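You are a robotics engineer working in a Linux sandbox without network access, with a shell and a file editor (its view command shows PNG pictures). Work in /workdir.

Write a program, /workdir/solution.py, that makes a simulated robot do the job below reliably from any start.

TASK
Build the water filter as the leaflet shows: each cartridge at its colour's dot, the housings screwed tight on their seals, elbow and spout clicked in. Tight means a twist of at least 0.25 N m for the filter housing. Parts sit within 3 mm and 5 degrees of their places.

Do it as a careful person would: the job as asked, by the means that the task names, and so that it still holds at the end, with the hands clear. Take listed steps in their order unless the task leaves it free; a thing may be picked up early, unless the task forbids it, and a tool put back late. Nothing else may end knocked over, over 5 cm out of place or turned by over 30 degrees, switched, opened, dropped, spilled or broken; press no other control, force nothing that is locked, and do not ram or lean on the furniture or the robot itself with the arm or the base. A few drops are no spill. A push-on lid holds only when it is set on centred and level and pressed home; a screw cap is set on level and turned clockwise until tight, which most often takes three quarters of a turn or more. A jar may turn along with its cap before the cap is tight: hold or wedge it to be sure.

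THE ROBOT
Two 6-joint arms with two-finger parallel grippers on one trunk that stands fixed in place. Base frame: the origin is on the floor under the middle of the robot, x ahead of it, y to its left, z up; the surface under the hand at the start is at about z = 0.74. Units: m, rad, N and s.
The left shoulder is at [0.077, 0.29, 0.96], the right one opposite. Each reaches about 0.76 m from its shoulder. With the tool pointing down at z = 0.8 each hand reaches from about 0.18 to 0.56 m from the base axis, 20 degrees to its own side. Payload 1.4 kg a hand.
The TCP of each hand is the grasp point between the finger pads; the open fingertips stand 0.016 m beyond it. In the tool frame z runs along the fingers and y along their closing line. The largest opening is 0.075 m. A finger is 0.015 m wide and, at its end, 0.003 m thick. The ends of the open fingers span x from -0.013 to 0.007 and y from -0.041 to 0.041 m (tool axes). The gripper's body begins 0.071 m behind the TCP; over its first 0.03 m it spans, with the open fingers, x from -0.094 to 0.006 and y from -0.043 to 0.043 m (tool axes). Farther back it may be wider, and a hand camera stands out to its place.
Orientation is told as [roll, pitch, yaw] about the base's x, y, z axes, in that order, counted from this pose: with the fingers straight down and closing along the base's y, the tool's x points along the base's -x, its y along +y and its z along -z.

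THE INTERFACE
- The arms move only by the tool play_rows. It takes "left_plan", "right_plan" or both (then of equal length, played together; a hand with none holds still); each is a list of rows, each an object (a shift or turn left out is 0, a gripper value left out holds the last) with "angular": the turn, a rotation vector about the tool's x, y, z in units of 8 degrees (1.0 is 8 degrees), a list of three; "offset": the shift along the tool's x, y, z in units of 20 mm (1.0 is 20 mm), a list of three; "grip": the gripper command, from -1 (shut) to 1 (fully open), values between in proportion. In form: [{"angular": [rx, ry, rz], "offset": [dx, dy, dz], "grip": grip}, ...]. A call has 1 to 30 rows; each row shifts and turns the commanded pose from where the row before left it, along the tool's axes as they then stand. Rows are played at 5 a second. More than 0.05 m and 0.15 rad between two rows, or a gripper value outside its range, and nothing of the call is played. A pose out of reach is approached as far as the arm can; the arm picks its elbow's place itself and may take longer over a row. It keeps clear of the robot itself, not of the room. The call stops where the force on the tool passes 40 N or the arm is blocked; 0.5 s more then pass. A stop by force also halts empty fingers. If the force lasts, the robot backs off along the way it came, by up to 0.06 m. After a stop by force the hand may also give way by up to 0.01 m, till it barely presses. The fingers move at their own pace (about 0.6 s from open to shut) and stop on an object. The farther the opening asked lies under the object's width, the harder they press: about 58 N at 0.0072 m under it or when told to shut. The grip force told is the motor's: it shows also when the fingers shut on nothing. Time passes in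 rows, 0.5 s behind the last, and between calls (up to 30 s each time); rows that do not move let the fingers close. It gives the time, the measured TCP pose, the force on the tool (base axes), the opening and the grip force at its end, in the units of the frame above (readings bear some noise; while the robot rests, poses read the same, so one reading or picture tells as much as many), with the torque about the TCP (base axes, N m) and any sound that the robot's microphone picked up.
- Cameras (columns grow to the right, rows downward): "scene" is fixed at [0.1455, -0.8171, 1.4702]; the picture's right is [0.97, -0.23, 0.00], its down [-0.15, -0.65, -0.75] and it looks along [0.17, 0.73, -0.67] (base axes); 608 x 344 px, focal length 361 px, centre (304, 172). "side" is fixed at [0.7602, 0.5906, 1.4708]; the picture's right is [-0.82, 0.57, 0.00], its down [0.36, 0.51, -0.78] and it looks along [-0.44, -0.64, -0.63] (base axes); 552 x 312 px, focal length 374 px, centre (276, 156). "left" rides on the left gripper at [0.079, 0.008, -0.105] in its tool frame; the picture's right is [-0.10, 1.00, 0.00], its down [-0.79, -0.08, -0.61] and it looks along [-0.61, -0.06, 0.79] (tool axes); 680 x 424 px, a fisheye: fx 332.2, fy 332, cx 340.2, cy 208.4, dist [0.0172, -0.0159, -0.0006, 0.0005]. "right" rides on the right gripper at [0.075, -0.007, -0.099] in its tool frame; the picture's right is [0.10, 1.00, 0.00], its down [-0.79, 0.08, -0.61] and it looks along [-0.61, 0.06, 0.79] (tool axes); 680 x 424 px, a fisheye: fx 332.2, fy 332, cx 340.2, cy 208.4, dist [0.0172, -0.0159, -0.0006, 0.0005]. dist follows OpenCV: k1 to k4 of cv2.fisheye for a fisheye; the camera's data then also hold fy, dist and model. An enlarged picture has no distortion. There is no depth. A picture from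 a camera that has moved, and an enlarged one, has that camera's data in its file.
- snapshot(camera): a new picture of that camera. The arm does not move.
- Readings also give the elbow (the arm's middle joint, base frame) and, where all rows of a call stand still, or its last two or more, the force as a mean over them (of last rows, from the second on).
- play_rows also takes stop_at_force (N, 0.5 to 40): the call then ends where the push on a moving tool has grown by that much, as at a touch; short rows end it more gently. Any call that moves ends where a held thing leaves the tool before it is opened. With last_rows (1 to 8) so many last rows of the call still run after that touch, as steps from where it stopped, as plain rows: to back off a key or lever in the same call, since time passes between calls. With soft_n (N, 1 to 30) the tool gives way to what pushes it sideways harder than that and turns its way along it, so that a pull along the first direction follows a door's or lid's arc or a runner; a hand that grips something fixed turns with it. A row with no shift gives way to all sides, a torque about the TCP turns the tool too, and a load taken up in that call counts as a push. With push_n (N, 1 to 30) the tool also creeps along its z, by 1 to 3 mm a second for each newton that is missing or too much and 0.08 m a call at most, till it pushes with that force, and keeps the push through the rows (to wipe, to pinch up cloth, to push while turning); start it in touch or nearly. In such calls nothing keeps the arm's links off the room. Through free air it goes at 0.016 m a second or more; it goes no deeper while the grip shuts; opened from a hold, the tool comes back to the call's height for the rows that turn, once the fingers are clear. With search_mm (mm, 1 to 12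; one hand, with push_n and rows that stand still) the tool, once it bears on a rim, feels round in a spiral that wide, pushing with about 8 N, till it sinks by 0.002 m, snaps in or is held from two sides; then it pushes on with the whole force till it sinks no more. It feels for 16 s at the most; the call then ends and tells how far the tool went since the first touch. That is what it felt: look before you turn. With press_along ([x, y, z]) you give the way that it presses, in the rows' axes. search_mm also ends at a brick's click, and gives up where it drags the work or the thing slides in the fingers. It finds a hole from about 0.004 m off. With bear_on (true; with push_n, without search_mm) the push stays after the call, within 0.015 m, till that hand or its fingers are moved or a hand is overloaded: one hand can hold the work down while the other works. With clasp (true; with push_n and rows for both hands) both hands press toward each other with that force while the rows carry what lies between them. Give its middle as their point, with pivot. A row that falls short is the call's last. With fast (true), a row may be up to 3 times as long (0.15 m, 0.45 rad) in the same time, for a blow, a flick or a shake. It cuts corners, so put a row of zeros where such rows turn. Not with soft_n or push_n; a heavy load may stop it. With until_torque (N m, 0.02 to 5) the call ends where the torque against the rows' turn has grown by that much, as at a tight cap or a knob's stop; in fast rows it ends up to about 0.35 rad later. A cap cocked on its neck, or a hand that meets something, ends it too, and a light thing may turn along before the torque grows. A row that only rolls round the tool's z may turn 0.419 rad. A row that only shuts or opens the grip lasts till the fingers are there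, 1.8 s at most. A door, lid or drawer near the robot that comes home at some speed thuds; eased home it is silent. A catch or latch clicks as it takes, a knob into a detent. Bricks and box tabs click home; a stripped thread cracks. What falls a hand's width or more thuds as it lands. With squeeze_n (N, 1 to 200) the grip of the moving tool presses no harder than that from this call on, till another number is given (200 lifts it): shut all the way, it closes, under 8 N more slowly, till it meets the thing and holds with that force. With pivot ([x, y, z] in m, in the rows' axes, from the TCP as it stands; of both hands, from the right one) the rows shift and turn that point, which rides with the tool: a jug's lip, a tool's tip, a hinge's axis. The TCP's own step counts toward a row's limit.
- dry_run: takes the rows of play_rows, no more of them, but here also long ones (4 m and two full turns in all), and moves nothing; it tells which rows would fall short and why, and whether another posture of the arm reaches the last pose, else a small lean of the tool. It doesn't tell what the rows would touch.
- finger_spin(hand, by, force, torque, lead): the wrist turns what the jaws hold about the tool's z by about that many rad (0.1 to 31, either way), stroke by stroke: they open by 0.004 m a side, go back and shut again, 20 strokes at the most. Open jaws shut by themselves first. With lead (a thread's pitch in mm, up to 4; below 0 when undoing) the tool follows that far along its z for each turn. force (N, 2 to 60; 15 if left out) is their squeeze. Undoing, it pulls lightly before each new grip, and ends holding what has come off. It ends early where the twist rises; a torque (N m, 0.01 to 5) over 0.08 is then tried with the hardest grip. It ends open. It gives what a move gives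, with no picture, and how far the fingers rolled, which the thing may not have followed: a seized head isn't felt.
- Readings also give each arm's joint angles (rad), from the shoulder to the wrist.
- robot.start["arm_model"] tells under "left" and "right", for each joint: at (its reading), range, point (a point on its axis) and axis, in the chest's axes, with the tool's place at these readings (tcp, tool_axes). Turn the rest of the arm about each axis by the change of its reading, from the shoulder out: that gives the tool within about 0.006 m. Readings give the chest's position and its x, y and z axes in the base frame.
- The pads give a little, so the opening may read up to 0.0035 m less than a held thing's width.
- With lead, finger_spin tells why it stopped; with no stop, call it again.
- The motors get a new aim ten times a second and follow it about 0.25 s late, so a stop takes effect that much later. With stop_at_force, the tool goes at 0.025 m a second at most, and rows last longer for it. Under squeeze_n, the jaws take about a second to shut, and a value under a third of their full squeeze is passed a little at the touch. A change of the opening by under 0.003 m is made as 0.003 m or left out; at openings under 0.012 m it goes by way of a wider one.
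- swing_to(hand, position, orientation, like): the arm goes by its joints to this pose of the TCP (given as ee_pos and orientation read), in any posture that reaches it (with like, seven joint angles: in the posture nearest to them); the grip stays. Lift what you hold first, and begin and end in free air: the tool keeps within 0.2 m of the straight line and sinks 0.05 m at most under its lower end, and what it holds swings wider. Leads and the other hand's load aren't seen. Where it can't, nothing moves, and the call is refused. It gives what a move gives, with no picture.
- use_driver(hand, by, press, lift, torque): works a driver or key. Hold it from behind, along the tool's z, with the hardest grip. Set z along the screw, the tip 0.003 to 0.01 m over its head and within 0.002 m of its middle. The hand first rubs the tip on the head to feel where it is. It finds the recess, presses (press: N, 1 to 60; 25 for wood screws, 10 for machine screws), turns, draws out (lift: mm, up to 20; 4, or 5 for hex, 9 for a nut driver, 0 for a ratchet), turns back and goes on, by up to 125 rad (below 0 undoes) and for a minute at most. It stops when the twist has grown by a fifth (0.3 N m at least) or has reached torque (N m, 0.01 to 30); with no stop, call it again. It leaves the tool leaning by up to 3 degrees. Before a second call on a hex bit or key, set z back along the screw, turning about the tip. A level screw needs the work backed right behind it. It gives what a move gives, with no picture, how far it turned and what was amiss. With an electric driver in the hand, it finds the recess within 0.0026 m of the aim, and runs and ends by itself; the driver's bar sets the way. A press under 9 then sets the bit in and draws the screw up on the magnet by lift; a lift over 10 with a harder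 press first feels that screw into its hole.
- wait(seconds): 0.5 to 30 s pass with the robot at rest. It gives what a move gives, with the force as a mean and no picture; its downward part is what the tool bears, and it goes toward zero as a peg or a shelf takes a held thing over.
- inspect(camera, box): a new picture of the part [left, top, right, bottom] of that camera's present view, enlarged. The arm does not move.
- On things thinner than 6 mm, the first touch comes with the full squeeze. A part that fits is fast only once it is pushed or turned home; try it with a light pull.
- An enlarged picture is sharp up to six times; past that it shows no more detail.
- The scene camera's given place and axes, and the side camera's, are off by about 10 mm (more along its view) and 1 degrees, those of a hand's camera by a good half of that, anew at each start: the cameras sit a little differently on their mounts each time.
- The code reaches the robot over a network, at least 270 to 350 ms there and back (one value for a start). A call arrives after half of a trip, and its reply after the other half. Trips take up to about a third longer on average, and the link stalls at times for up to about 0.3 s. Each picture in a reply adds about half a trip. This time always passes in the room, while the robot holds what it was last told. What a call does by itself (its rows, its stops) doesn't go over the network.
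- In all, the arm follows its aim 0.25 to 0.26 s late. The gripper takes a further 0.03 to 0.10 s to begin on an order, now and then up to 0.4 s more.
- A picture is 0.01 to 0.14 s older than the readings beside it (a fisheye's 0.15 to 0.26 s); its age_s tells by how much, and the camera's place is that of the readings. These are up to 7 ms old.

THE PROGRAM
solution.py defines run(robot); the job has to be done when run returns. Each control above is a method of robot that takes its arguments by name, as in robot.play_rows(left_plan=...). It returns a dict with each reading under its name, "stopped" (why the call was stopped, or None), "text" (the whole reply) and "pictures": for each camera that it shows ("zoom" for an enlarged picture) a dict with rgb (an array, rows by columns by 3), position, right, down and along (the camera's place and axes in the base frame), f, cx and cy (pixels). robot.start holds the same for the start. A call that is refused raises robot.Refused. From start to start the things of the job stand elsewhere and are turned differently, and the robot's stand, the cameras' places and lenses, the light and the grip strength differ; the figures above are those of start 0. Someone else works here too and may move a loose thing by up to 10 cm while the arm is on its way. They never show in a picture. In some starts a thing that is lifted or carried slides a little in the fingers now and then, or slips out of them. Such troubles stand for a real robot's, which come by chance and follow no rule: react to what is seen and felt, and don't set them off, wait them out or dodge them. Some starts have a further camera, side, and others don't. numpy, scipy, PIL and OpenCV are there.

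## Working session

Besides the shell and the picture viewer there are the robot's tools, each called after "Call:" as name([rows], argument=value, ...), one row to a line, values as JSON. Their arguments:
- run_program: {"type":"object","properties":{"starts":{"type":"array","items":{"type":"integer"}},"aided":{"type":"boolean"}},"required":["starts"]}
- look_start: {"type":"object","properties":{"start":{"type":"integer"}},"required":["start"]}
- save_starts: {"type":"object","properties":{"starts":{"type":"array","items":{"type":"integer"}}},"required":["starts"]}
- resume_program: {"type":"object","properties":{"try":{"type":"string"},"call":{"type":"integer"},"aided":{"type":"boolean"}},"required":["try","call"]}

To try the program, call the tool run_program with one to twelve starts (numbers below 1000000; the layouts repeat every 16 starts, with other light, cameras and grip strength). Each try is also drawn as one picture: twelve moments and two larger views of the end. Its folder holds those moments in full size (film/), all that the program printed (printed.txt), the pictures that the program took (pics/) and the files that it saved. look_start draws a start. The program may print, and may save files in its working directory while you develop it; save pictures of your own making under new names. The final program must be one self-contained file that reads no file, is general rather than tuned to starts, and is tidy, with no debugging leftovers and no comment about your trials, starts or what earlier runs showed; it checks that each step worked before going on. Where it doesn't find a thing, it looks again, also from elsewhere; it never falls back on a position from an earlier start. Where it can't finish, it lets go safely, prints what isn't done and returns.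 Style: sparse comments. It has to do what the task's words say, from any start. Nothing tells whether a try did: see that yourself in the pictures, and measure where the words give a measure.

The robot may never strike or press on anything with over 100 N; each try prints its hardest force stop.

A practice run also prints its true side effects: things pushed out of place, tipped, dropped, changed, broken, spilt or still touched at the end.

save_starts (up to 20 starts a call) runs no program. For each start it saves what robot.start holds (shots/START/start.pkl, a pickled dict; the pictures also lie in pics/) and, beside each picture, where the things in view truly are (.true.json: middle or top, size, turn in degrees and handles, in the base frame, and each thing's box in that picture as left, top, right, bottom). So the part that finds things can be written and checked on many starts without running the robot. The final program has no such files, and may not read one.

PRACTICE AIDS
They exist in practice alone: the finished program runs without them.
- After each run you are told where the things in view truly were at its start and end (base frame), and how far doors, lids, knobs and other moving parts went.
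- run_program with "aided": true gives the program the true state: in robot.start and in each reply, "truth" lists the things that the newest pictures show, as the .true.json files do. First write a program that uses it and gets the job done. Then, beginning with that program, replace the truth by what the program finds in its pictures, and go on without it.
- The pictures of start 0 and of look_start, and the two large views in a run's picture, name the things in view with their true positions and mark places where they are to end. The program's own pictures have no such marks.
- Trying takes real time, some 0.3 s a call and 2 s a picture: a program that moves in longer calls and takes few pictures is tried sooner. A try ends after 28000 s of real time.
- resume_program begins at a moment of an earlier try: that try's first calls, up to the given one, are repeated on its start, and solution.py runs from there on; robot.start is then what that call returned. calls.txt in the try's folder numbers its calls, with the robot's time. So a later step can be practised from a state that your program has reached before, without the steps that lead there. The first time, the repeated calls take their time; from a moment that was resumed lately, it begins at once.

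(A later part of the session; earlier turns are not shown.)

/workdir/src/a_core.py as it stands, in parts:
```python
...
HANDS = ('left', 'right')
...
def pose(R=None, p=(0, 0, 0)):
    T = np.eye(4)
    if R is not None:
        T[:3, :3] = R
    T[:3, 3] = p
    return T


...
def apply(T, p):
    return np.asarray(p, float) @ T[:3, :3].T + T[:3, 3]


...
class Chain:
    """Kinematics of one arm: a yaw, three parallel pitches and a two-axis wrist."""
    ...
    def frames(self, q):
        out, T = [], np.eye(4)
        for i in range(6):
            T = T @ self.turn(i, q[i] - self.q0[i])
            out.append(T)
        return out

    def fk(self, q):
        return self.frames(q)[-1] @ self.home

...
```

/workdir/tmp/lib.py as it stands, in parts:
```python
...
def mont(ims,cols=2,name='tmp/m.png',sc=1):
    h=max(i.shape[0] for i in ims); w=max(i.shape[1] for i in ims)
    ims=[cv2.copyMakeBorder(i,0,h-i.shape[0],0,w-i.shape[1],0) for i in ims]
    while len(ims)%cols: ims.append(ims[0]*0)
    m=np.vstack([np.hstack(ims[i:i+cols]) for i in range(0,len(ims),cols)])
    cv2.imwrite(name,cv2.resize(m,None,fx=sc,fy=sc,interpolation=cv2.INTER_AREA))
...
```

```bash
cd /workdir; cat src/c_edge.py src/d_shapes.py src/dev0.py exp1.py
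```

```text
# ---------------------------------------------------------------- outlines

ANY = np.zeros(3)
LIGHT = np.ones(3) / 3
DARK = -LIGHT
RED = np.array([1.0, -0.75, -0.25])
GREEN = np.array([-0.6, 1.0, -0.4])
BLUE = np.array([-0.7, -0.3, 1.0])


class Outline:
    """Edge points of a shape: place, tangent, outward way, and the tint of the inner side."""

    def __init__(self, eye):
        self.eye, self.parts, self.solids = np.asarray(eye, float), [], []

    def add(self, p, tangent, out, tint, keep=True):
        p = np.atleast_2d(p)
        cols = [np.broadcast_to(a, p.shape) for a in (p, tangent, out, tint)]
        keep = np.broadcast_to(keep, len(p))[:, None]
        group = np.full((len(p), 1), len(self.parts))
        self.parts.append(np.hstack(cols + [keep, group]))

    def circle(self, c, r, tint, n=24, axis=EZ, side=None):
        """side: 'near' or 'far' keeps the half that does or doesn't face the eye."""
        u = unit(np.cross(axis, EY if abs(axis[1]) < 0.9 else EX))
        a = (np.arange(n)[:, None] + 0.5) * 2 * np.pi / n
        out = np.cos(a) * u + np.sin(a) * np.cross(axis, u)
        p = np.asarray(c) + r * out
        facing = np.sum(unit(self.eye - p) * out, 1)
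        keep = {None: True, 'near': facing > 0.03, 'far': facing < -0.03}[side]
        tangent = np.cross(axis, out)
        self.add(p, tangent, out, tint, keep)
        return p, out, facing

    def flanks(self, a, b, r, tint, n=6):
        a, b = np.asarray(a, float), np.asarray(b, float)
        axis = unit(b - a)
        e = self.eye - a
        e = e - axis * (axis @ e)
        c = min(r / (norm(e) + 1e-9), 1.0)
        t = (np.arange(n)[:, None] + 0.5) / n
        for s in (1, -1):
            out = c * unit(e) + s * np.sqrt(1 - c * c) * np.cross(axis, unit(e))
            self.add(a + t * (b - a) + r * out, axis, out, tint, c < 1)

    def rim(self, c, r, axis, tint, n=24, inner=None):
        """The end of a cylinder, axis outward: its outline, and with inner the edge before its face."""
        axis = np.asarray(axis, float)
        seen = (self.eye - c) @ axis > 0
        p, out, facing = self.circle(c, r, tint, n, axis, 'far' if seen else 'near')
        if not seen:
            self.parts[-1][:, 6:9] = unit(out + axis)
        if inner is not None:
            self.add(p, np.cross(axis, out), out, inner, seen & (facing > 0.1))

    def solid(self, a, b, r):
        self.solids.append((np.asarray(a, float), np.asarray(b, float), r))

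    def table(self):
        rows = np.vstack(self.parts)
        for a, b, r in self.solids:
            rows[hidden(rows[:, :3], self.eye, a, b, r), 12] = 0
        return rows


def hidden(p, eye, a, b, r):
    """Whether the cylinder from a to b lies between the points and the eye."""
    length = norm(b - a)
    axis = (b - a) / length
    o, d = p - a, eye - p
    oz, dz = o @ axis, d @ axis
    o, d = o - oz[:, None] * axis, d - dz[:, None] * axis
    A, B, C = (d * d).sum(1) + 1e-12, (o * d).sum(1), (o * o).sum(1) - r * r
    root = np.sqrt(np.maximum(B * B - A * C, 0))
    dz = np.where(abs(dz) < 1e-9, 1e-9, dz)
    z0, z1 = -oz / dz, (length - oz) / dz
    lo = np.maximum(np.maximum((-B - root) / A, np.minimum(z0, z1)), 0)
    hi = np.minimum(np.minimum((-B + root) / A, np.maximum(z0, z1)), 1)
    return hi - lo > 0.004


def sample(img, uv):
    uv = np.asarray(uv, np.float32)
    flat = uv.reshape(-1, 2)
    pad = -len(flat) % 1024
    grid = np.vstack([flat, np.zeros((pad, 2), np.float32)]).reshape(-1, 1024, 2)
    got = cv2.remap(img, grid[..., 0], grid[..., 1], cv2.INTER_LINEAR, borderMode=cv2.BORDER_REPLICATE)
    return got.reshape(-1, *img.shape[2:])[:len(flat)].reshape(uv.shape[:-1] + img.shape[2:])


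def place_outline(view, X, rows):
    """Pixels and outward normals of an outline whose shape stands at X in the camera's frame."""
    p = apply(X, rows[:, :3])
    uv = view.pixel(p)
    t = unit(view.pixel(p + 1e-4 * rows[:, 3:6] @ X[:3, :3].T) - uv)
    n = np.stack([t[:, 1], -t[:, 0]], 1)
    out = view.pixel(p + 1e-4 * rows[:, 6:9] @ X[:3, :3].T) - uv
    n *= np.where((n * out).sum(1) < 0, -1, 1)[:, None]
    ok = (rows[:, 12] > 0) & (p[:, 2] > 0.02) & view.clear(uv, np.linalg.norm(p, axis=1))
    return uv, n, ok


def contrast(step, level, tint):
    """Strength of a colour step (inner minus outer), in the sense that the tint asks for."""
    plain = np.abs(tint).sum(-1) == 0
    return np.where(plain, np.sqrt((step * step).mean(-1)), (step * tint).sum(-1)) / (level + 25)


def find_edges(view, uv, n, tint, reach):
    """Shift along the normal of the best edge for each point, and its strength."""
    s = np.arange(-reach - 1.5, reach + 1.51, 0.5)
    t = np.stack([-n[:, 1], n[:, 0]], 1)
    line = uv[:, None] + s[None, :, None] * n[:, None]
    prof = sum(sample(view.soft, line + k * t[:, None]) for k in (-1.5, 0, 1.5)) / 3
    step = prof[:, :-4] - prof[:, 4:]
    s = s[2:-2]
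    level = (prof[:, :-4] + prof[:, 4:]).mean(-1) / 2
    g = contrast(step, level, tint[:, None])
    raw = g * (level + 25)
    peak = (raw[:, 1:-1] >= raw[:, :-2]) & (raw[:, 1:-1] >= raw[:, 2:])
    score = np.where(peak, np.minimum(g[:, 1:-1], 0.2) * np.exp(-0.7 * (s[1:-1] / reach) ** 2), 0)
    i = score.argmax(1) + 1
    k = np.arange(len(uv))
    a, b, c = raw[k, i - 1], raw[k, i], raw[k, i + 1]
    fine = np.clip(0.5 * (a - c) / np.minimum(a - 2 * b + c, -1e-6), -0.5, 0.5)
    return s[i] + 0.5 * fine, np.where(score[k, i - 1] > 0, g[k, i], 0)


def best_shift(view, uv, n, tint, reach, blur):
    """The shift in the picture that lays an outline on the most edges, and its score."""
    gx, gy, level = view.slopes(blur)
    s = np.arange(-reach, reach + 1e-6, blur)
    grid = np.stack(np.meshgrid(s, s), -1).reshape(-1, 2)
    at = uv[None] + grid[:, None]
    step = -(sample(gx, at) * n[:, :1] + sample(gy, at) * n[:, 1:])
    g = np.clip(contrast(step, sample(level, at), tint), -0.05, 0.15).mean(1) / 0.15
    g = g * (1 - 0.2 * (grid ** 2).sum(1) / reach ** 2)
    return grid[g.argmax()], float(g.max())


class Fit:
    """Parameters x that lay outlines on pictures.

    terms: (view, outline for an eye, the shape's pose in the camera's frame for x);
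    spread: the prior deviation of each parameter from zero.
    """

    def __init__(self, terms, spread, x=None):
        self.terms, self.spread = terms, np.asarray(spread, float)
        self.x = np.zeros(len(self.spread)) if x is None else np.array(x, float)
        self.info = np.zeros((len(self.x),) * 2)
        self.share, self.count = 0.0, 0

    def outlines(self):
        for view, shape, place in self.terms:
            X = place(self.x)
            rows = shape(inv(X)[:3, 3])
            uv, n, ok = place_outline(view, X, rows)
            yield view, place, rows[ok], uv[ok], n[ok]

    def solve(self, marks, scale):
        def misses(x):
            return np.concatenate([((v.pixel(apply(place(x), p)) - uv) * n).sum(1)
                                   for v, place, p, uv, n, _ in marks])
        weight = np.concatenate([m[-1] for m in marks])
        r = misses(self.x)
        h = np.minimum(self.spread, 0.01) * 0.01
        J = np.stack([(misses(self.x + d) - r) / d.sum() for d in np.diag(h)], 1)
        dx = np.zeros_like(self.x)
        for s in scale * np.array([2.0, 1.5, 1.0, 1.0, 1.0, 1.0]):
            w = weight / (1 + ((r + J @ dx) / s) ** 2) ** 2 / 1.5 ** 2
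            self.info = J.T @ (J * w[:, None])
            dx = -np.linalg.solve(self.info + np.diag(self.spread ** -2), J.T @ (w * r) + self.x / self.spread ** 2)
        self.x = self.x + dx
        return r + J @ dx, weight

    def coarse(self, reach, blur=2.0):
        marks, scores = [], []
        for view, place, rows, uv, n in self.outlines():
            if len(rows) < 8:
                continue
            d, score = best_shift(view, uv, n, rows[:, 9:12], reach * view.zoom, blur * view.zoom)
            marks.append((view, place, rows[:, :3], uv + d, n, np.ones(len(rows))))
            scores.append(score)
        if marks:
            self.solve(marks, 3.0)
        return float(np.mean(scores)) if scores else 0.0

    def refine(self, reaches=(6, 4, 3, 2, 2)):
        for reach in reaches:
            marks = []
            for view, place, rows, uv, n in self.outlines():
                if len(rows) < 4:
                    continue
                d, g = find_edges(view, uv, n, rows[:, 9:12], reach * view.zoom ** 0.5)
                marks.append((view, place, rows[:, :3], uv + d[:, None] * n, n, np.clip(g / 0.06 - 0.3, 0, 1)))
            if not marks:
                self.share, self.count = 0.0, 0
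                return self
            r, weight = self.solve(marks, max(0.3 * reach, 0.7))
        self.count = len(r)
        self.share = float(np.mean(np.minimum(2 * weight, 1) * (np.abs(r) < 1.2)))
        return self


def nudge(x):
    """A pose from a shift and a rotation vector."""
    return pose(rot(x[3:6]), x[:3])


# ---------------------------------------------------------------- the parts

PLATE = np.array([0.175, 0.055, 0.028])
SEATS = np.array([[-0.092, 0.008, 0], [0, 0.008, 0], [0.092, 0.008, 0]])
PORTS = {'elbow': np.array([-0.152, 0.008, 0]), 'spout': np.array([0.152, 0.008, 0])}
BOSS_R, BOSS_TOP, PEG_R, PEG_TOP = 0.0237, 0.042, 0.0068, 0.06
PORT_R, PORT_TOP, DOT_Y = 0.0108, 0.046, -0.038

# Finger: depth z, thickness, and how far it flares away from the camera.
FINGER = np.array([[0.0154, 0.0022, -0.005], [0.011, 0.0033, -0.0087], [0.003, 0.0047, -0.0173],
                   [-0.005, 0.0061, -0.024], [-0.013, 0.0077, -0.0302], [-0.027, 0.0136, -0.0412],
                   [-0.042, 0.0199, -0.06], [-0.056, 0.026, -0.097], [-0.071, 0.027, -0.097]])
FINGER_FRONT = 0.006


def finger_outline(eye, width):
    o = Outline(eye)
    z = np.linspace(0.0135, -0.04, 30)
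    at = lambda z, col: np.interp(-z, -FINGER[:, 0], FINGER[:, col])
    for s in (1, -1):
        front = np.stack([0 * z + FINGER_FRONT, s * (width / 2 + at(z, 1)), z], 1)
        far = np.stack([at(z, 2), s * (width / 2 + 0.035 * (0.016 - z)), z], 1)[:24]
        o.add(front, unit(np.gradient(front, axis=0)), s * EY, DARK)
        o.add(far, unit(np.gradient(far, axis=0)), -s * EY, DARK)
        o.add([[0.005, s * (width / 2 + t), FINGER[0, 0]] for t in np.linspace(0.0006, 0.0016, 4)], EY, EZ, DARK)
    return o.table()


def block(view, X, corners, grow=3):
    """Notes that the hull of these points hides what lies behind it."""
    p = apply(X, corners)
    if p[:, 2].min() < 0.005:
        return
    mask = np.zeros((view.h, view.w), np.uint8)
    hull = cv2.convexHull(np.clip(view.pixel(p), -3000, 3000).astype(np.int32))
    cv2.fillConvexPoly(mask, hull, 1)
    cv2.polylines(mask, [hull], True, 1, int(2 * grow * view.zoom) + 1)
    depth = np.linalg.norm(p, axis=1).mean() - 0.012
    view.blocked = np.where(mask > 0, np.minimum(view.blocked, depth), view.blocked)


def block_gripper(view, X, width):
    for s in (1, -1):
        for pair in zip(FINGER[:-1], FINGER[1:]):
            block(view, X, [[x, s * (width / 2 + y), z] for z, t, far in pair
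                            for x in (FINGER_FRONT, far) for y in (0, t)])
    for y in np.arange(-0.06, 0.06, 0.02):
        block(view, X, [[x, y + d, z] for x in (0.008, -0.09) for d in (0, 0.02) for z in (-0.056, -0.095)])


def plate_edges(o):
    half, bevel = PLATE * [1, 1, 0.5], 0.005
    middle = EZ * half[2]
    for a, n in ((0, 30), (1, 10)):
        b, axis = 1 - a, np.eye(3)[a]
        for sb in (1, -1):
            for sz in (1, -1):
                p = np.zeros((n, 3))
                p[:, a] = np.linspace(-1, 1, n) * (half[a] - 0.012)
                p[:, b], p[:, 2] = sb * (half[b] - bevel), sz * (half[2] - bevel)
                e = (o.eye - middle - p[0]) * (1 - axis)
                k = min(bevel / norm(e), 1.0)
                outs = [k * unit(e) + s * np.sqrt(1 - k * k) * np.cross(axis, unit(e)) for s in (1, -1)]
                out = max(outs, key=lambda v: min(v[b] * sb, v[2] * sz))
                o.add(p + middle + bevel * out, axis, out, LIGHT, min(out[b] * sb, out[2] * sz) >= 0)


def base_outline(eye):
    o = Outline(eye)
    plate_edges(o)
    top = EZ * PLATE[2]
    for seat in SEATS:
        o.circle([seat[0], DOT_Y, PLATE[2]], 0.0085, DARK, 14)
        o.rim(seat + EZ * BOSS_TOP, BOSS_R - 0.0005, EZ, ANY, 24)
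        o.flanks(seat + top, seat + EZ * BOSS_TOP, BOSS_R, DARK, 3)
        o.rim(seat + top, BOSS_R - 0.0003, -EZ, DARK, 24)
        o.solid(seat + top, seat + EZ * BOSS_TOP, BOSS_R - 0.001)
        o.solid(seat + top, seat + EZ * PEG_TOP, PEG_R)
    for name, tint in (('elbow', BLUE), ('spout', ANY)):
        port = PORTS[name]
        o.rim(port + EZ * PORT_TOP, PORT_R, EZ, tint, 20)
        o.flanks(port + top, port + EZ * PORT_TOP, PORT_R, tint, 4)
        o.rim(port + top, PORT_R, -EZ, tint, 20)
        o.solid(port + top, port + EZ * PORT_TOP, PORT_R - 0.0005)
    return o.table()
import pickle, time
np.set_printoptions(precision=4, suppress=True, linewidth=200)

class Dev:
    def __init__(self, robot):
        self.robot = robot
        self.last = robot.start
        s = robot.start
        chest = pose(np.array(s['chest axes']).T, s['chest position'])
        model = s.get('arm_model') or MODEL
        self.chain = {h: Chain(model[h], chest) for h in HANDS}
        self.cmd = {h: self.T(h) for h in HANDS}
        self.log = []
    def T(self, h):
        d = self.last
        return pose(Rotation.from_euler('xyz', d[h+'_orientation']).as_matrix() @ DOWN, d[h+'_ee_pos'])
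    def q(self, h):
        return np.array(self.last[h+'_joint angles'])[Chain.USED]
    def call(self, name, **k):
        r = getattr(self.robot, name)(**k)
        if 'time_s' in r: self.last = r
        if 'truth' in r: self.truth = r['truth']
        if r['stopped']: print('STOPPED', name, r['stopped'])
        extra = [l for l in r['text'].split('\n') if not l.startswith(('left','right','chest','time_s'))]
        if extra and name not in ('snapshot','inspect'): print('  >', name, extra)
        return r
    def swing(self, h, T):
        q = self.chain[h].ik(T)
        e = Rotation.from_matrix(T[:3,:3] @ DOWN.T).as_euler('xyz')
        r = self.call('swing_to', hand=h, position=T[:3,3].tolist(), orientation=e.tolist(), like=np.insert(q,2,0).tolist())
        self.cmd[h] = T.copy()
        return r
    def rows(self, A, B, step=0.03, turn=0.14, n=None):
        n = n or max(1, int(np.ceil(max(norm(B[:3,3]-A[:3,3])/step, norm(rotvec(inv(A)@B))/turn))))
        out=[]; P=A
        for i in range(1,n+1):
            Q=blend(A,B,i/n); D=inv(P)@Q; P=Q
            out.append({'offset':(D[:3,3]/0.02).tolist(),'angular':(rotvec(D)/np.radians(8)).tolist()})
        return out
    def line(self, h, T, step=0.03, turn=0.14, **k):
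        rows=self.rows(self.cmd[h],T,step,turn)
        for i in range(0,len(rows),30):
            r=self.call('play_rows', **{h+'_plan':rows[i:i+30]}, **k)
            if r['stopped']:
                self.cmd[h]=self.T(h); return r
        self.cmd[h]=T.copy()
        return r
    def grip(self, h, w, **k):
        return self.call('play_rows', **{h+'_plan':[{'grip':float(np.clip(w/0.075*2-1,-1,1))}]}, **k)
    def snap(self, cam, tag='', box=None):
        r = self.call('snapshot', camera=cam) if box is None else self.call('inspect', camera=cam, box=[int(b) for b in box])
        p = r['pictures'][cam if box is None else 'zoom']
        self.log.append(dict(tag=tag, cam=cam, box=box, pic=p, read={k:v for k,v in self.last.items() if k not in('pictures','text','truth')}, truth=r.get('truth'), cmd=dict(self.cmd)))
        return p
    def save(self):
        pickle.dump(dict(log=self.log, model=self.robot.start.get('arm_model')), open('log.pkl','wb'))
    def thing(self, name):
        return [t for t in self.truth if name in t['name']]
def run(robot):
    d = Dev(robot)
    d.swing('right', tool_down([0.30,-0.45,1.0],0,0.3))
    d.swing('left', tool_down([0.45,0.1,0.93],0,0.55))
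    for w in (0.075,0.04,0.0):
        d.grip('left',w)
        d.snap('left','w%d'%(w*1000))
        d.snap('left','wz%d'%(w*1000),box=[170,120,510,424])
        d.snap('left','wzz%d'%(w*1000),box=[235,140,445,260])
    d.grip('left',0.075)
    for k,(yaw,pitch) in enumerate([(0,0),(1.57,0),(-1.57,0)]):
        d.swing('right', tool_down([0.33,-0.14,0.95],yaw,pitch))
        for z in (0,1):
            d.swing('left', tool_down([0.33,0.08,0.99+z*0.1],-1.57,0.6))
            v=View(d.snap('left','g%d%d'%(k,z))); uv=v.project(apply(d.T('right'),[-0.02,0,-0.05]))
            d.snap('left','gz%d%d'%(k,z),box=[uv[0]-130,uv[1]-110,uv[0]+130,uv[1]+110])
    d.save()
```

```bash
cd /workdir; cat tmp/lib.py tmp/e1.py tmp/mont.py; ls runs; cat shots/0/pics/*scene.true.json | head -100
```

```text
import pickle,glob,json,time,sys
exec(''.join(open('/workdir/src/'+f).read() for f in ['a_core.py','b_cam.py','c_edge.py','d_shapes.py']))
np.set_printoptions(precision=4,suppress=True,linewidth=200)
def draw(fit,sc=1.0,ims=None):
    out=[]
    for k,(view,place,rows,uv,n) in enumerate(fit.outlines()):
        im=cv2.resize(view.rgb[:,:,::-1].copy(),None,fx=sc,fy=sc,interpolation=cv2.INTER_CUBIC) if ims is None else ims[k]
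        if len(rows):
          d,g=find_edges(view,uv,n,rows[:,9:12],2*view.zoom**.5)
          for p,dd,gg in zip(uv,d,g):
            cv2.circle(im,tuple(int(round(((a+.5)*sc-.5)*4)) for a in p),5,(0,255,0) if abs(dd)<1.2 and gg>0.03 else (0,0,255),-1,cv2.LINE_AA,2)
        out.append(im)
    return out
def mont(ims,cols=2,name='tmp/m.png',sc=1):
    h=max(i.shape[0] for i in ims); w=max(i.shape[1] for i in ims)
    ims=[cv2.copyMakeBorder(i,0,h-i.shape[0],0,w-i.shape[1],0) for i in ims]
    while len(ims)%cols: ims.append(ims[0]*0)
    m=np.vstack([np.hstack(ims[i:i+cols]) for i in range(0,len(ims),cols)])
    cv2.imwrite(name,cv2.resize(m,None,fx=sc,fy=sc,interpolation=cv2.INTER_AREA))
def toolT(d,h): return pose(Rotation.from_euler('xyz',d[h+'_orientation']).as_matrix()@DOWN,d[h+'_ee_pos'])
exec(open('tmp/lib.py').read())
out={}
for run in sys.argv[1:]:
    D=pickle.load(open(run+'/log.pkl','rb')); L=D['log']
    b=[t for l in L for t in l['truth'] if 'base' in t['name']][0]
    B=pose(rot(EZ*np.radians(b['yaw'])),b['centre'][:2]+[.74])
    for h in HANDS:
        ls=[l for l in L if l['cam']==h and l['tag']=='base']
        vs=[View(l['pic']) for l in ls]
        X0=inv(vs[0].T)@toolT(ls[0]['read'],h)
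        f=Fit([(v,lambda e:finger_outline(e,.075),lambda x:nudge(x)@X0) for v in vs[:6]],[.005]*3+[.006]*3)
        f.coarse(36,2); f.refine((10,8,6,4,3,2)); M=nudge(f.x)@X0
        print(run,h,f.x,f.share)
        rec=[]; ims=[]
        for l,v in zip(ls,vs):
            block_gripper(v,M,.075)
            T=toolT(l['read'],h); X1=M@inv(T)@B
            g=Fit([(v,base_outline,lambda x:nudge(x)@X1)],[.008]*3+[.06]*3)
            sc=g.coarse(36,3); g.refine((10,8,6,4,3,2,2))
            X=nudge(g.x)@X1; Tt=B@inv(X)@M
            q=np.array(l['read'][h+'_joint angles'])[Chain.USED]
            sd=np.sqrt(np.diag(np.linalg.inv(g.info)))
            if run==sys.argv[1]: print('  ',q.round(2),((Tt[:3,3]-T[:3,3])*1000).round(1),np.degrees(rotvec(Tt[:3,:3]@T[:3,:3].T)).round(2),round(g.share,2),g.count,(sd*1000).round(1))
            rec.append(dict(q=q,T=T,X=X,info=g.info,share=g.share,cmd=l['cmd'][h],read=l['read']))
        out[run,h]=dict(rec=rec,M=M,B=B,model=D['model'][h])
pickle.dump(out,open('tmp/cal.pkl','wb'))
import sys,pickle,cv2,numpy as np,re
L=pickle.load(open(sys.argv[1]+'/log.pkl','rb'))['log']
pat=sys.argv[2]; cols=int(sys.argv[3]) if len(sys.argv)>3 else 2
sc=float(sys.argv[4]) if len(sys.argv)>4 else 1
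ims=[]
for i,l in enumerate(L):
    if re.search(pat,l['tag']):
        im=cv2.resize(l['pic']['rgb'][:,:,::-1].copy(),(680,424)); cv2.putText(im,f"{i} {l['tag']}",(5,20),0,0.7,(0,255,255),2); ims.append(im)
while len(ims)%cols: ims.append(ims[0]*0)
cv2.imwrite('tmp/m.png',cv2.resize(np.vstack([np.hstack(ims[i:i+cols]) for i in range(0,len(ims),cols)]),None,fx=sc,fy=sc,interpolation=cv2.INTER_AREA))
002_start1
003_start1
004_start1
004_start13
004_start2
004_start7
005_start7
006_start4
{"time_s": 0.0, "things": [{"name": "water filter base", "centre": [0.56, 0.073, 0.77], "size": [0.35, 0.11, 0.06], "yaw": -94.0, "tilt": 0, "foot_top_z": [0.74, 0.8], "box": [334, 107, 397, 182]}, {"name": "red seal", "centre": [0.22, 0.035, 0.751], "size": [0.057, 0.057, 0.004], "yaw": -86.0, "tilt": 0, "foot_top_z": [0.749, 0.753], "box": [251, 158, 270, 171]}, {"name": "white filter cartridge", "centre": [0.27, -0.461, 0.789], "size": [0.037, 0.037, 0.098], "yaw": 1.0, "tilt": 0, "foot_top_z": [0.74, 0.838], "box": [308, 284, 329, 326]}, {"name": "red seal", "centre": [0.227, -0.054, 0.751], "size": [0.057, 0.057, 0.004], "yaw": -86.0, "tilt": 0, "foot_top_z": [0.749, 0.753], "box": [257, 177, 278, 192]}, {"name": "black filter cartridge", "centre": [0.313, -0.314, 0.789], "size": [0.037, 0.037, 0.098], "yaw": 12.0, "tilt": 0, "foot_top_z": [0.74, 0.838], "box": [311, 223, 330, 262]}, {"name": "red seal", "centre": [0.234, -0.144, 0.751], "size": [0.057, 0.057, 0.004], "yaw": -86.0, "tilt": 0, "foot_top_z": [0.749, 0.753], "box": [264, 198, 286, 215]}, {"name": "green filter cartridge", "centre": [0.337, -0.447, 0.789], "size": [0.037, 0.037, 0.098], "yaw": 48.0, "tilt": 0, "foot_top_z": [0.74, 0.838], "box": [337, 271, 360, 313]}, {"name": "filter housing", "centre": [0.292, 0.15, 0.769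], "size": [0.058, 0.058, 0.117], "yaw": -91.0, "tilt": 91, "foot_top_z": [0.739, 0.798], "box": [266, 118, 288, 152]}, {"name": "filter housing", "centre": [0.327, 0.36, 0.769], "size": [0.058, 0.058, 0.117], "yaw": 28.0, "tilt": 91, "foot_top_z": [0.739, 0.798], "box": [259, 92, 293, 114]}, {"name": "filter housing", "centre": [0.426, 0.126, 0.769], "size": [0.058, 0.058, 0.117], "yaw": 106.0, "tilt": 91, "foot_top_z": [0.739, 0.798], "box": [316, 135, 336, 152]}, {"name": "swan-neck spout", "centre": [0.487, -0.237, 0.747], "size": [0.099, 0.015, 0.189], "yaw": -93.0, "tilt": 91, "foot_top_z": [0.738, 0.757], "box": [337, 203, 411, 232]}, {"name": "blue inlet elbow", "centre": [0.434, -0.491, 0.748], "size": [0.032, 0.016, 0.046], "yaw": -124.0, "tilt": 90, "foot_top_z": [0.74, 0.756], "box": [385, 306, 409, 323]}, {"name": "wooden rest", "centre": [0.227, -0.054, 0.744], "size": [0.25, 0.038, 0.009], "yaw": -86.0, "tilt": 0, "foot_top_z": [0.74, 0.749], "box": [252, 157, 285, 220]}]}
```

View /workdir/start0/pics/000_scene.png

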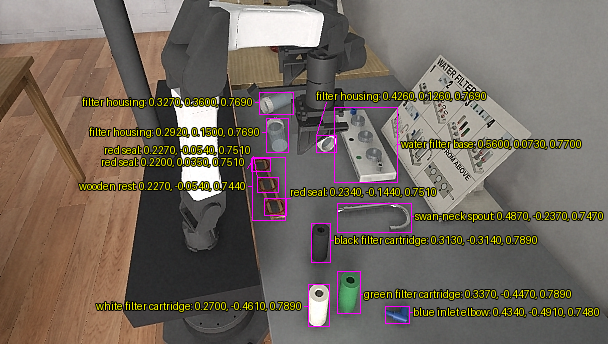

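View /workdir/start0/pics/000_side.png

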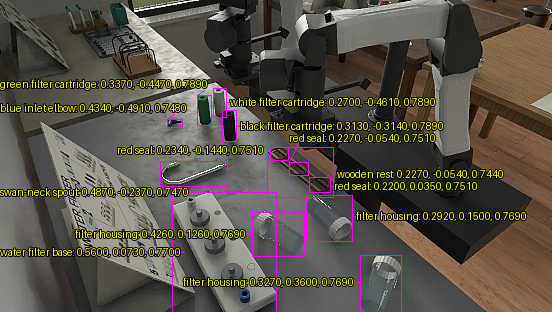

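```bash
cd /workdir; python - <<'E'
import pickle
L=pickle.load(open('runs/005_start7/log.pkl','rb'))['log']
print([l['tag'] for l in L])
E
python tmp/mont.py runs/005_start7 '^(elbow2|spout2|spout3|green|seal|h0)_z' 3 0.9
```

```text
['elbow2', 'elbow2_z', 'spout2', 'spout2_z', 'spout3', 'spout3_z', 'out1', 'out1_z', 'out2', 'out2_z', 'green', 'green_z', 'seal', 'seal_z', 'in1', 'in1_z', 'in2', 'in2_z', 'h0', 'h0_z', 'hh0', 'hh0_z', 'h1', 'h1_z', 'hh1', 'hh1_z', 'h2', 'h2_z', 'hh2', 'hh2_z', 'leaf', 'leaf_z', 'grip0', 'grip0_z', 'grip1', 'grip1_z', 'grip2', 'grip2_z']
```

View /workdir/tmp/m.png

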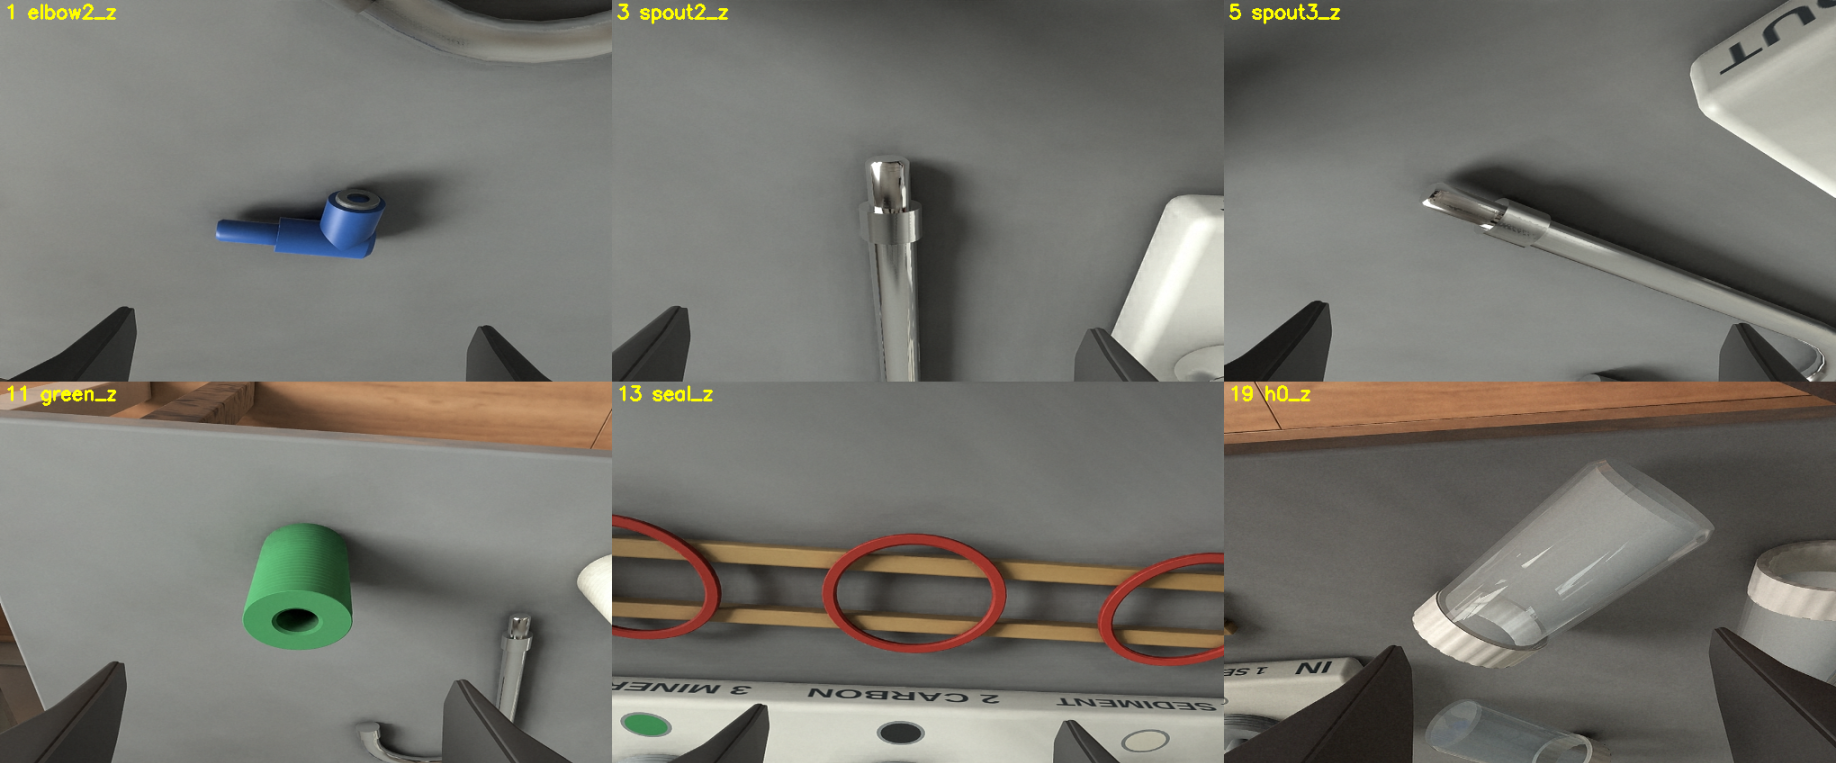

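```bash
cd /workdir; python - <<'E'
exec(open('tmp/lib.py').read())
s=pickle.load(open('shots/0/start.pkl','rb'))
chest=pose(np.array(s['chest axes']).T,s['chest position'])
for h in HANDS:
    m=s['arm_model'][h]
    c=Chain(m,chest)
    F=c.frames(np.zeros(6))
    print(h,c.limits.tolist())
    for i in range(6): print(i,apply(F[i],c.point[i]),F[i][:3,:3]@c.axis[i])
    print(c.fk(np.zeros(6)))
for k in range(16):
    s=pickle.load(open(f'shots/{k}/start.pkl','rb'))
    th={}
    for f in glob.glob(f'shots/{k}/pics/*.true.json'):
        for t in json.load(open(f))['things']: th[t['name'],tuple(t['centre'])]=t
    b=[t for t in th.values() if 'base' in t['name']][0]
    o=[(t['name'][:12],t['centre'][:2],t['yaw']) for t in th.values() if not any(w in t['name'] for w in('base','seal','cartr','housing','spout','elbow'))]
    print(k,np.round(s['chest position'],3),round(s['chest axes'][0][1],3),b['centre'][:2],b['yaw'],o)
E
```

```text
left [[-2.58309, 3.01942], [-1.53589, 2.05949], [0.03491, 3.05433], [-1.53589, 1.53589], [0.03491, 3.10669], [-2.05949, 2.05949]]
0 [0.06   0.3    0.9191] [ 0.  0. -1.]
1 [0.08 0.3  0.96] [ 0.0002  1.     -0.    ]
2 [0.0799 0.3    1.224 ] [ 0.0002  1.     -0.    ]
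3 [0.02  0.3   1.469] [ 0.0002  1.     -0.    ]
4 [-0.0195  0.3     1.543 ] [-1.      0.0002  0.0001]
5 [0.02   0.2648 1.543 ] [ 0.0002  1.     -0.    ]
[[ 1.      0.0001 -0.0002  0.0639]
 [-0.0002 -0.     -1.      0.1337]
 [-0.0001  1.     -0.      1.543 ]
 [ 0.      0.      0.      1.    ]]
right [[-2.58309, 3.01942], [-1.53589, 2.05949], [0.03491, 3.05433], [-1.53589, 1.53589], [0.03491, 3.10669], [-2.05949, 2.05949]]
0 [ 0.0598 -0.3     0.9191] [0. 0. 1.]
1 [ 0.0798 -0.3     0.96  ] [ 0.0002  1.     -0.    ]
2 [ 0.0798 -0.3     1.224 ] [0.0002 1.     0.    ]
3 [ 0.0197 -0.3     1.469 ] [0.0002 1.     0.    ]
4 [-0.0197 -0.2999  1.543 ] [ 1.     -0.0003  0.0001]
5 [ 0.0197 -0.2647  1.5431] [0.0003 1.     0.0001]
[[ 1.      0.      0.0003  0.0637]
 [-0.0003  0.0001  1.     -0.1337]
 [ 0.     -1.      0.0001  1.5431]
 [ 0.      0.      0.      1.    ]]
0 [-0.   -0.    0.96] -0.0 [0.56, 0.073] -94.0 [('wooden rest', [0.227, -0.054], -86.0)]
1 [-0.    0.    0.96] -0.0 [0.469, 0.025] 131.0 [('wooden rest', [0.256, 0.008], -91.0)]
2 [0.   0.   0.96] 0.0 [0.49, -0.016] -90.0 [('wooden rest', [0.252, -0.094], -95.0)]
3 [-0.    0.    0.96] -0.0 [0.467, 0.0] 59.0 [('wooden rest', [0.244, -0.012], -84.0), ('leaflet', [0.721, -0.002], -91.0)]
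4 [-0.    0.    0.96] -0.0 [0.491, 0.054] -89.0 [('wooden rest', [0.36, -0.016], -90.0)]
5 [0.   0.   0.96] -0.0 [0.578, -0.045] -105.0 [('wooden rest', [0.319, -0.075], -94.0)]
6 [0.   0.   0.96] -0.0 [0.511, 0.074] -82.0 [('wooden rest', [0.368, 0.056], -100.0)]
7 [-0.    0.    0.96] -0.0 [0.427, -0.038] -88.0 [('wooden rest', [0.317, -0.04], -90.0)]
8 [0.   0.   0.96] -0.0 [0.538, 0.059] -73.0 [('wooden rest', [0.358, -0.048], -74.0)]
9 [-0.   -0.    0.96] -0.0 [0.459, 0.173] 76.0 [('wooden rest', [0.291, 0.071], -95.0), ('tall plate h', [0.44, -0.712], -90.0), ('low plate ho', [0.44, -0.747], -90.0), ('leaflet', [0.736, 0.18], -100.0)]
10 [-0.    0.    0.96] -0.0 [0.6, 0.033] 104.0 [('wooden rest', [0.413, 0.044], -98.0)]
11 [-0.    0.    0.96] 0.0 [0.557, 0.096] 91.0 [('wooden rest', [0.306, 0.088], -63.0)]
12 [-0.   -0.    0.96] -0.0 [0.557, -0.085] 122.0 [('wooden rest', [0.32, -0.084], -92.0)]
13 [-0.    0.    0.96] -0.0 [0.478, -0.017] -108.0 [('wooden rest', [0.295, -0.022], -86.0)]
14 [-0.    0.    0.96] -0.0 [0.469, -0.017] 119.0 [('wooden rest', [0.246, -0.08], -92.0)]
15 [0.   0.   0.96] -0.0 [0.4, -0.083] -84.0 [('wooden rest', [0.269, -0.098], -84.0)]
```

```bash
cd /workdir; python - <<'E'
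exec(open('tmp/lib.py').read())
ims=[]
for k in range(16):
    s=pickle.load(open(f'shots/{k}/start.pkl','rb'))
    im=cv2.resize(s['pictures']['scene']['rgb'][:,:,::-1].copy(),(480,280)); cv2.putText(im,str(k),(5,20),0,.7,(0,255,255),2); ims.append(im)
mont(ims,4)
E
```

```text
(no output)
```

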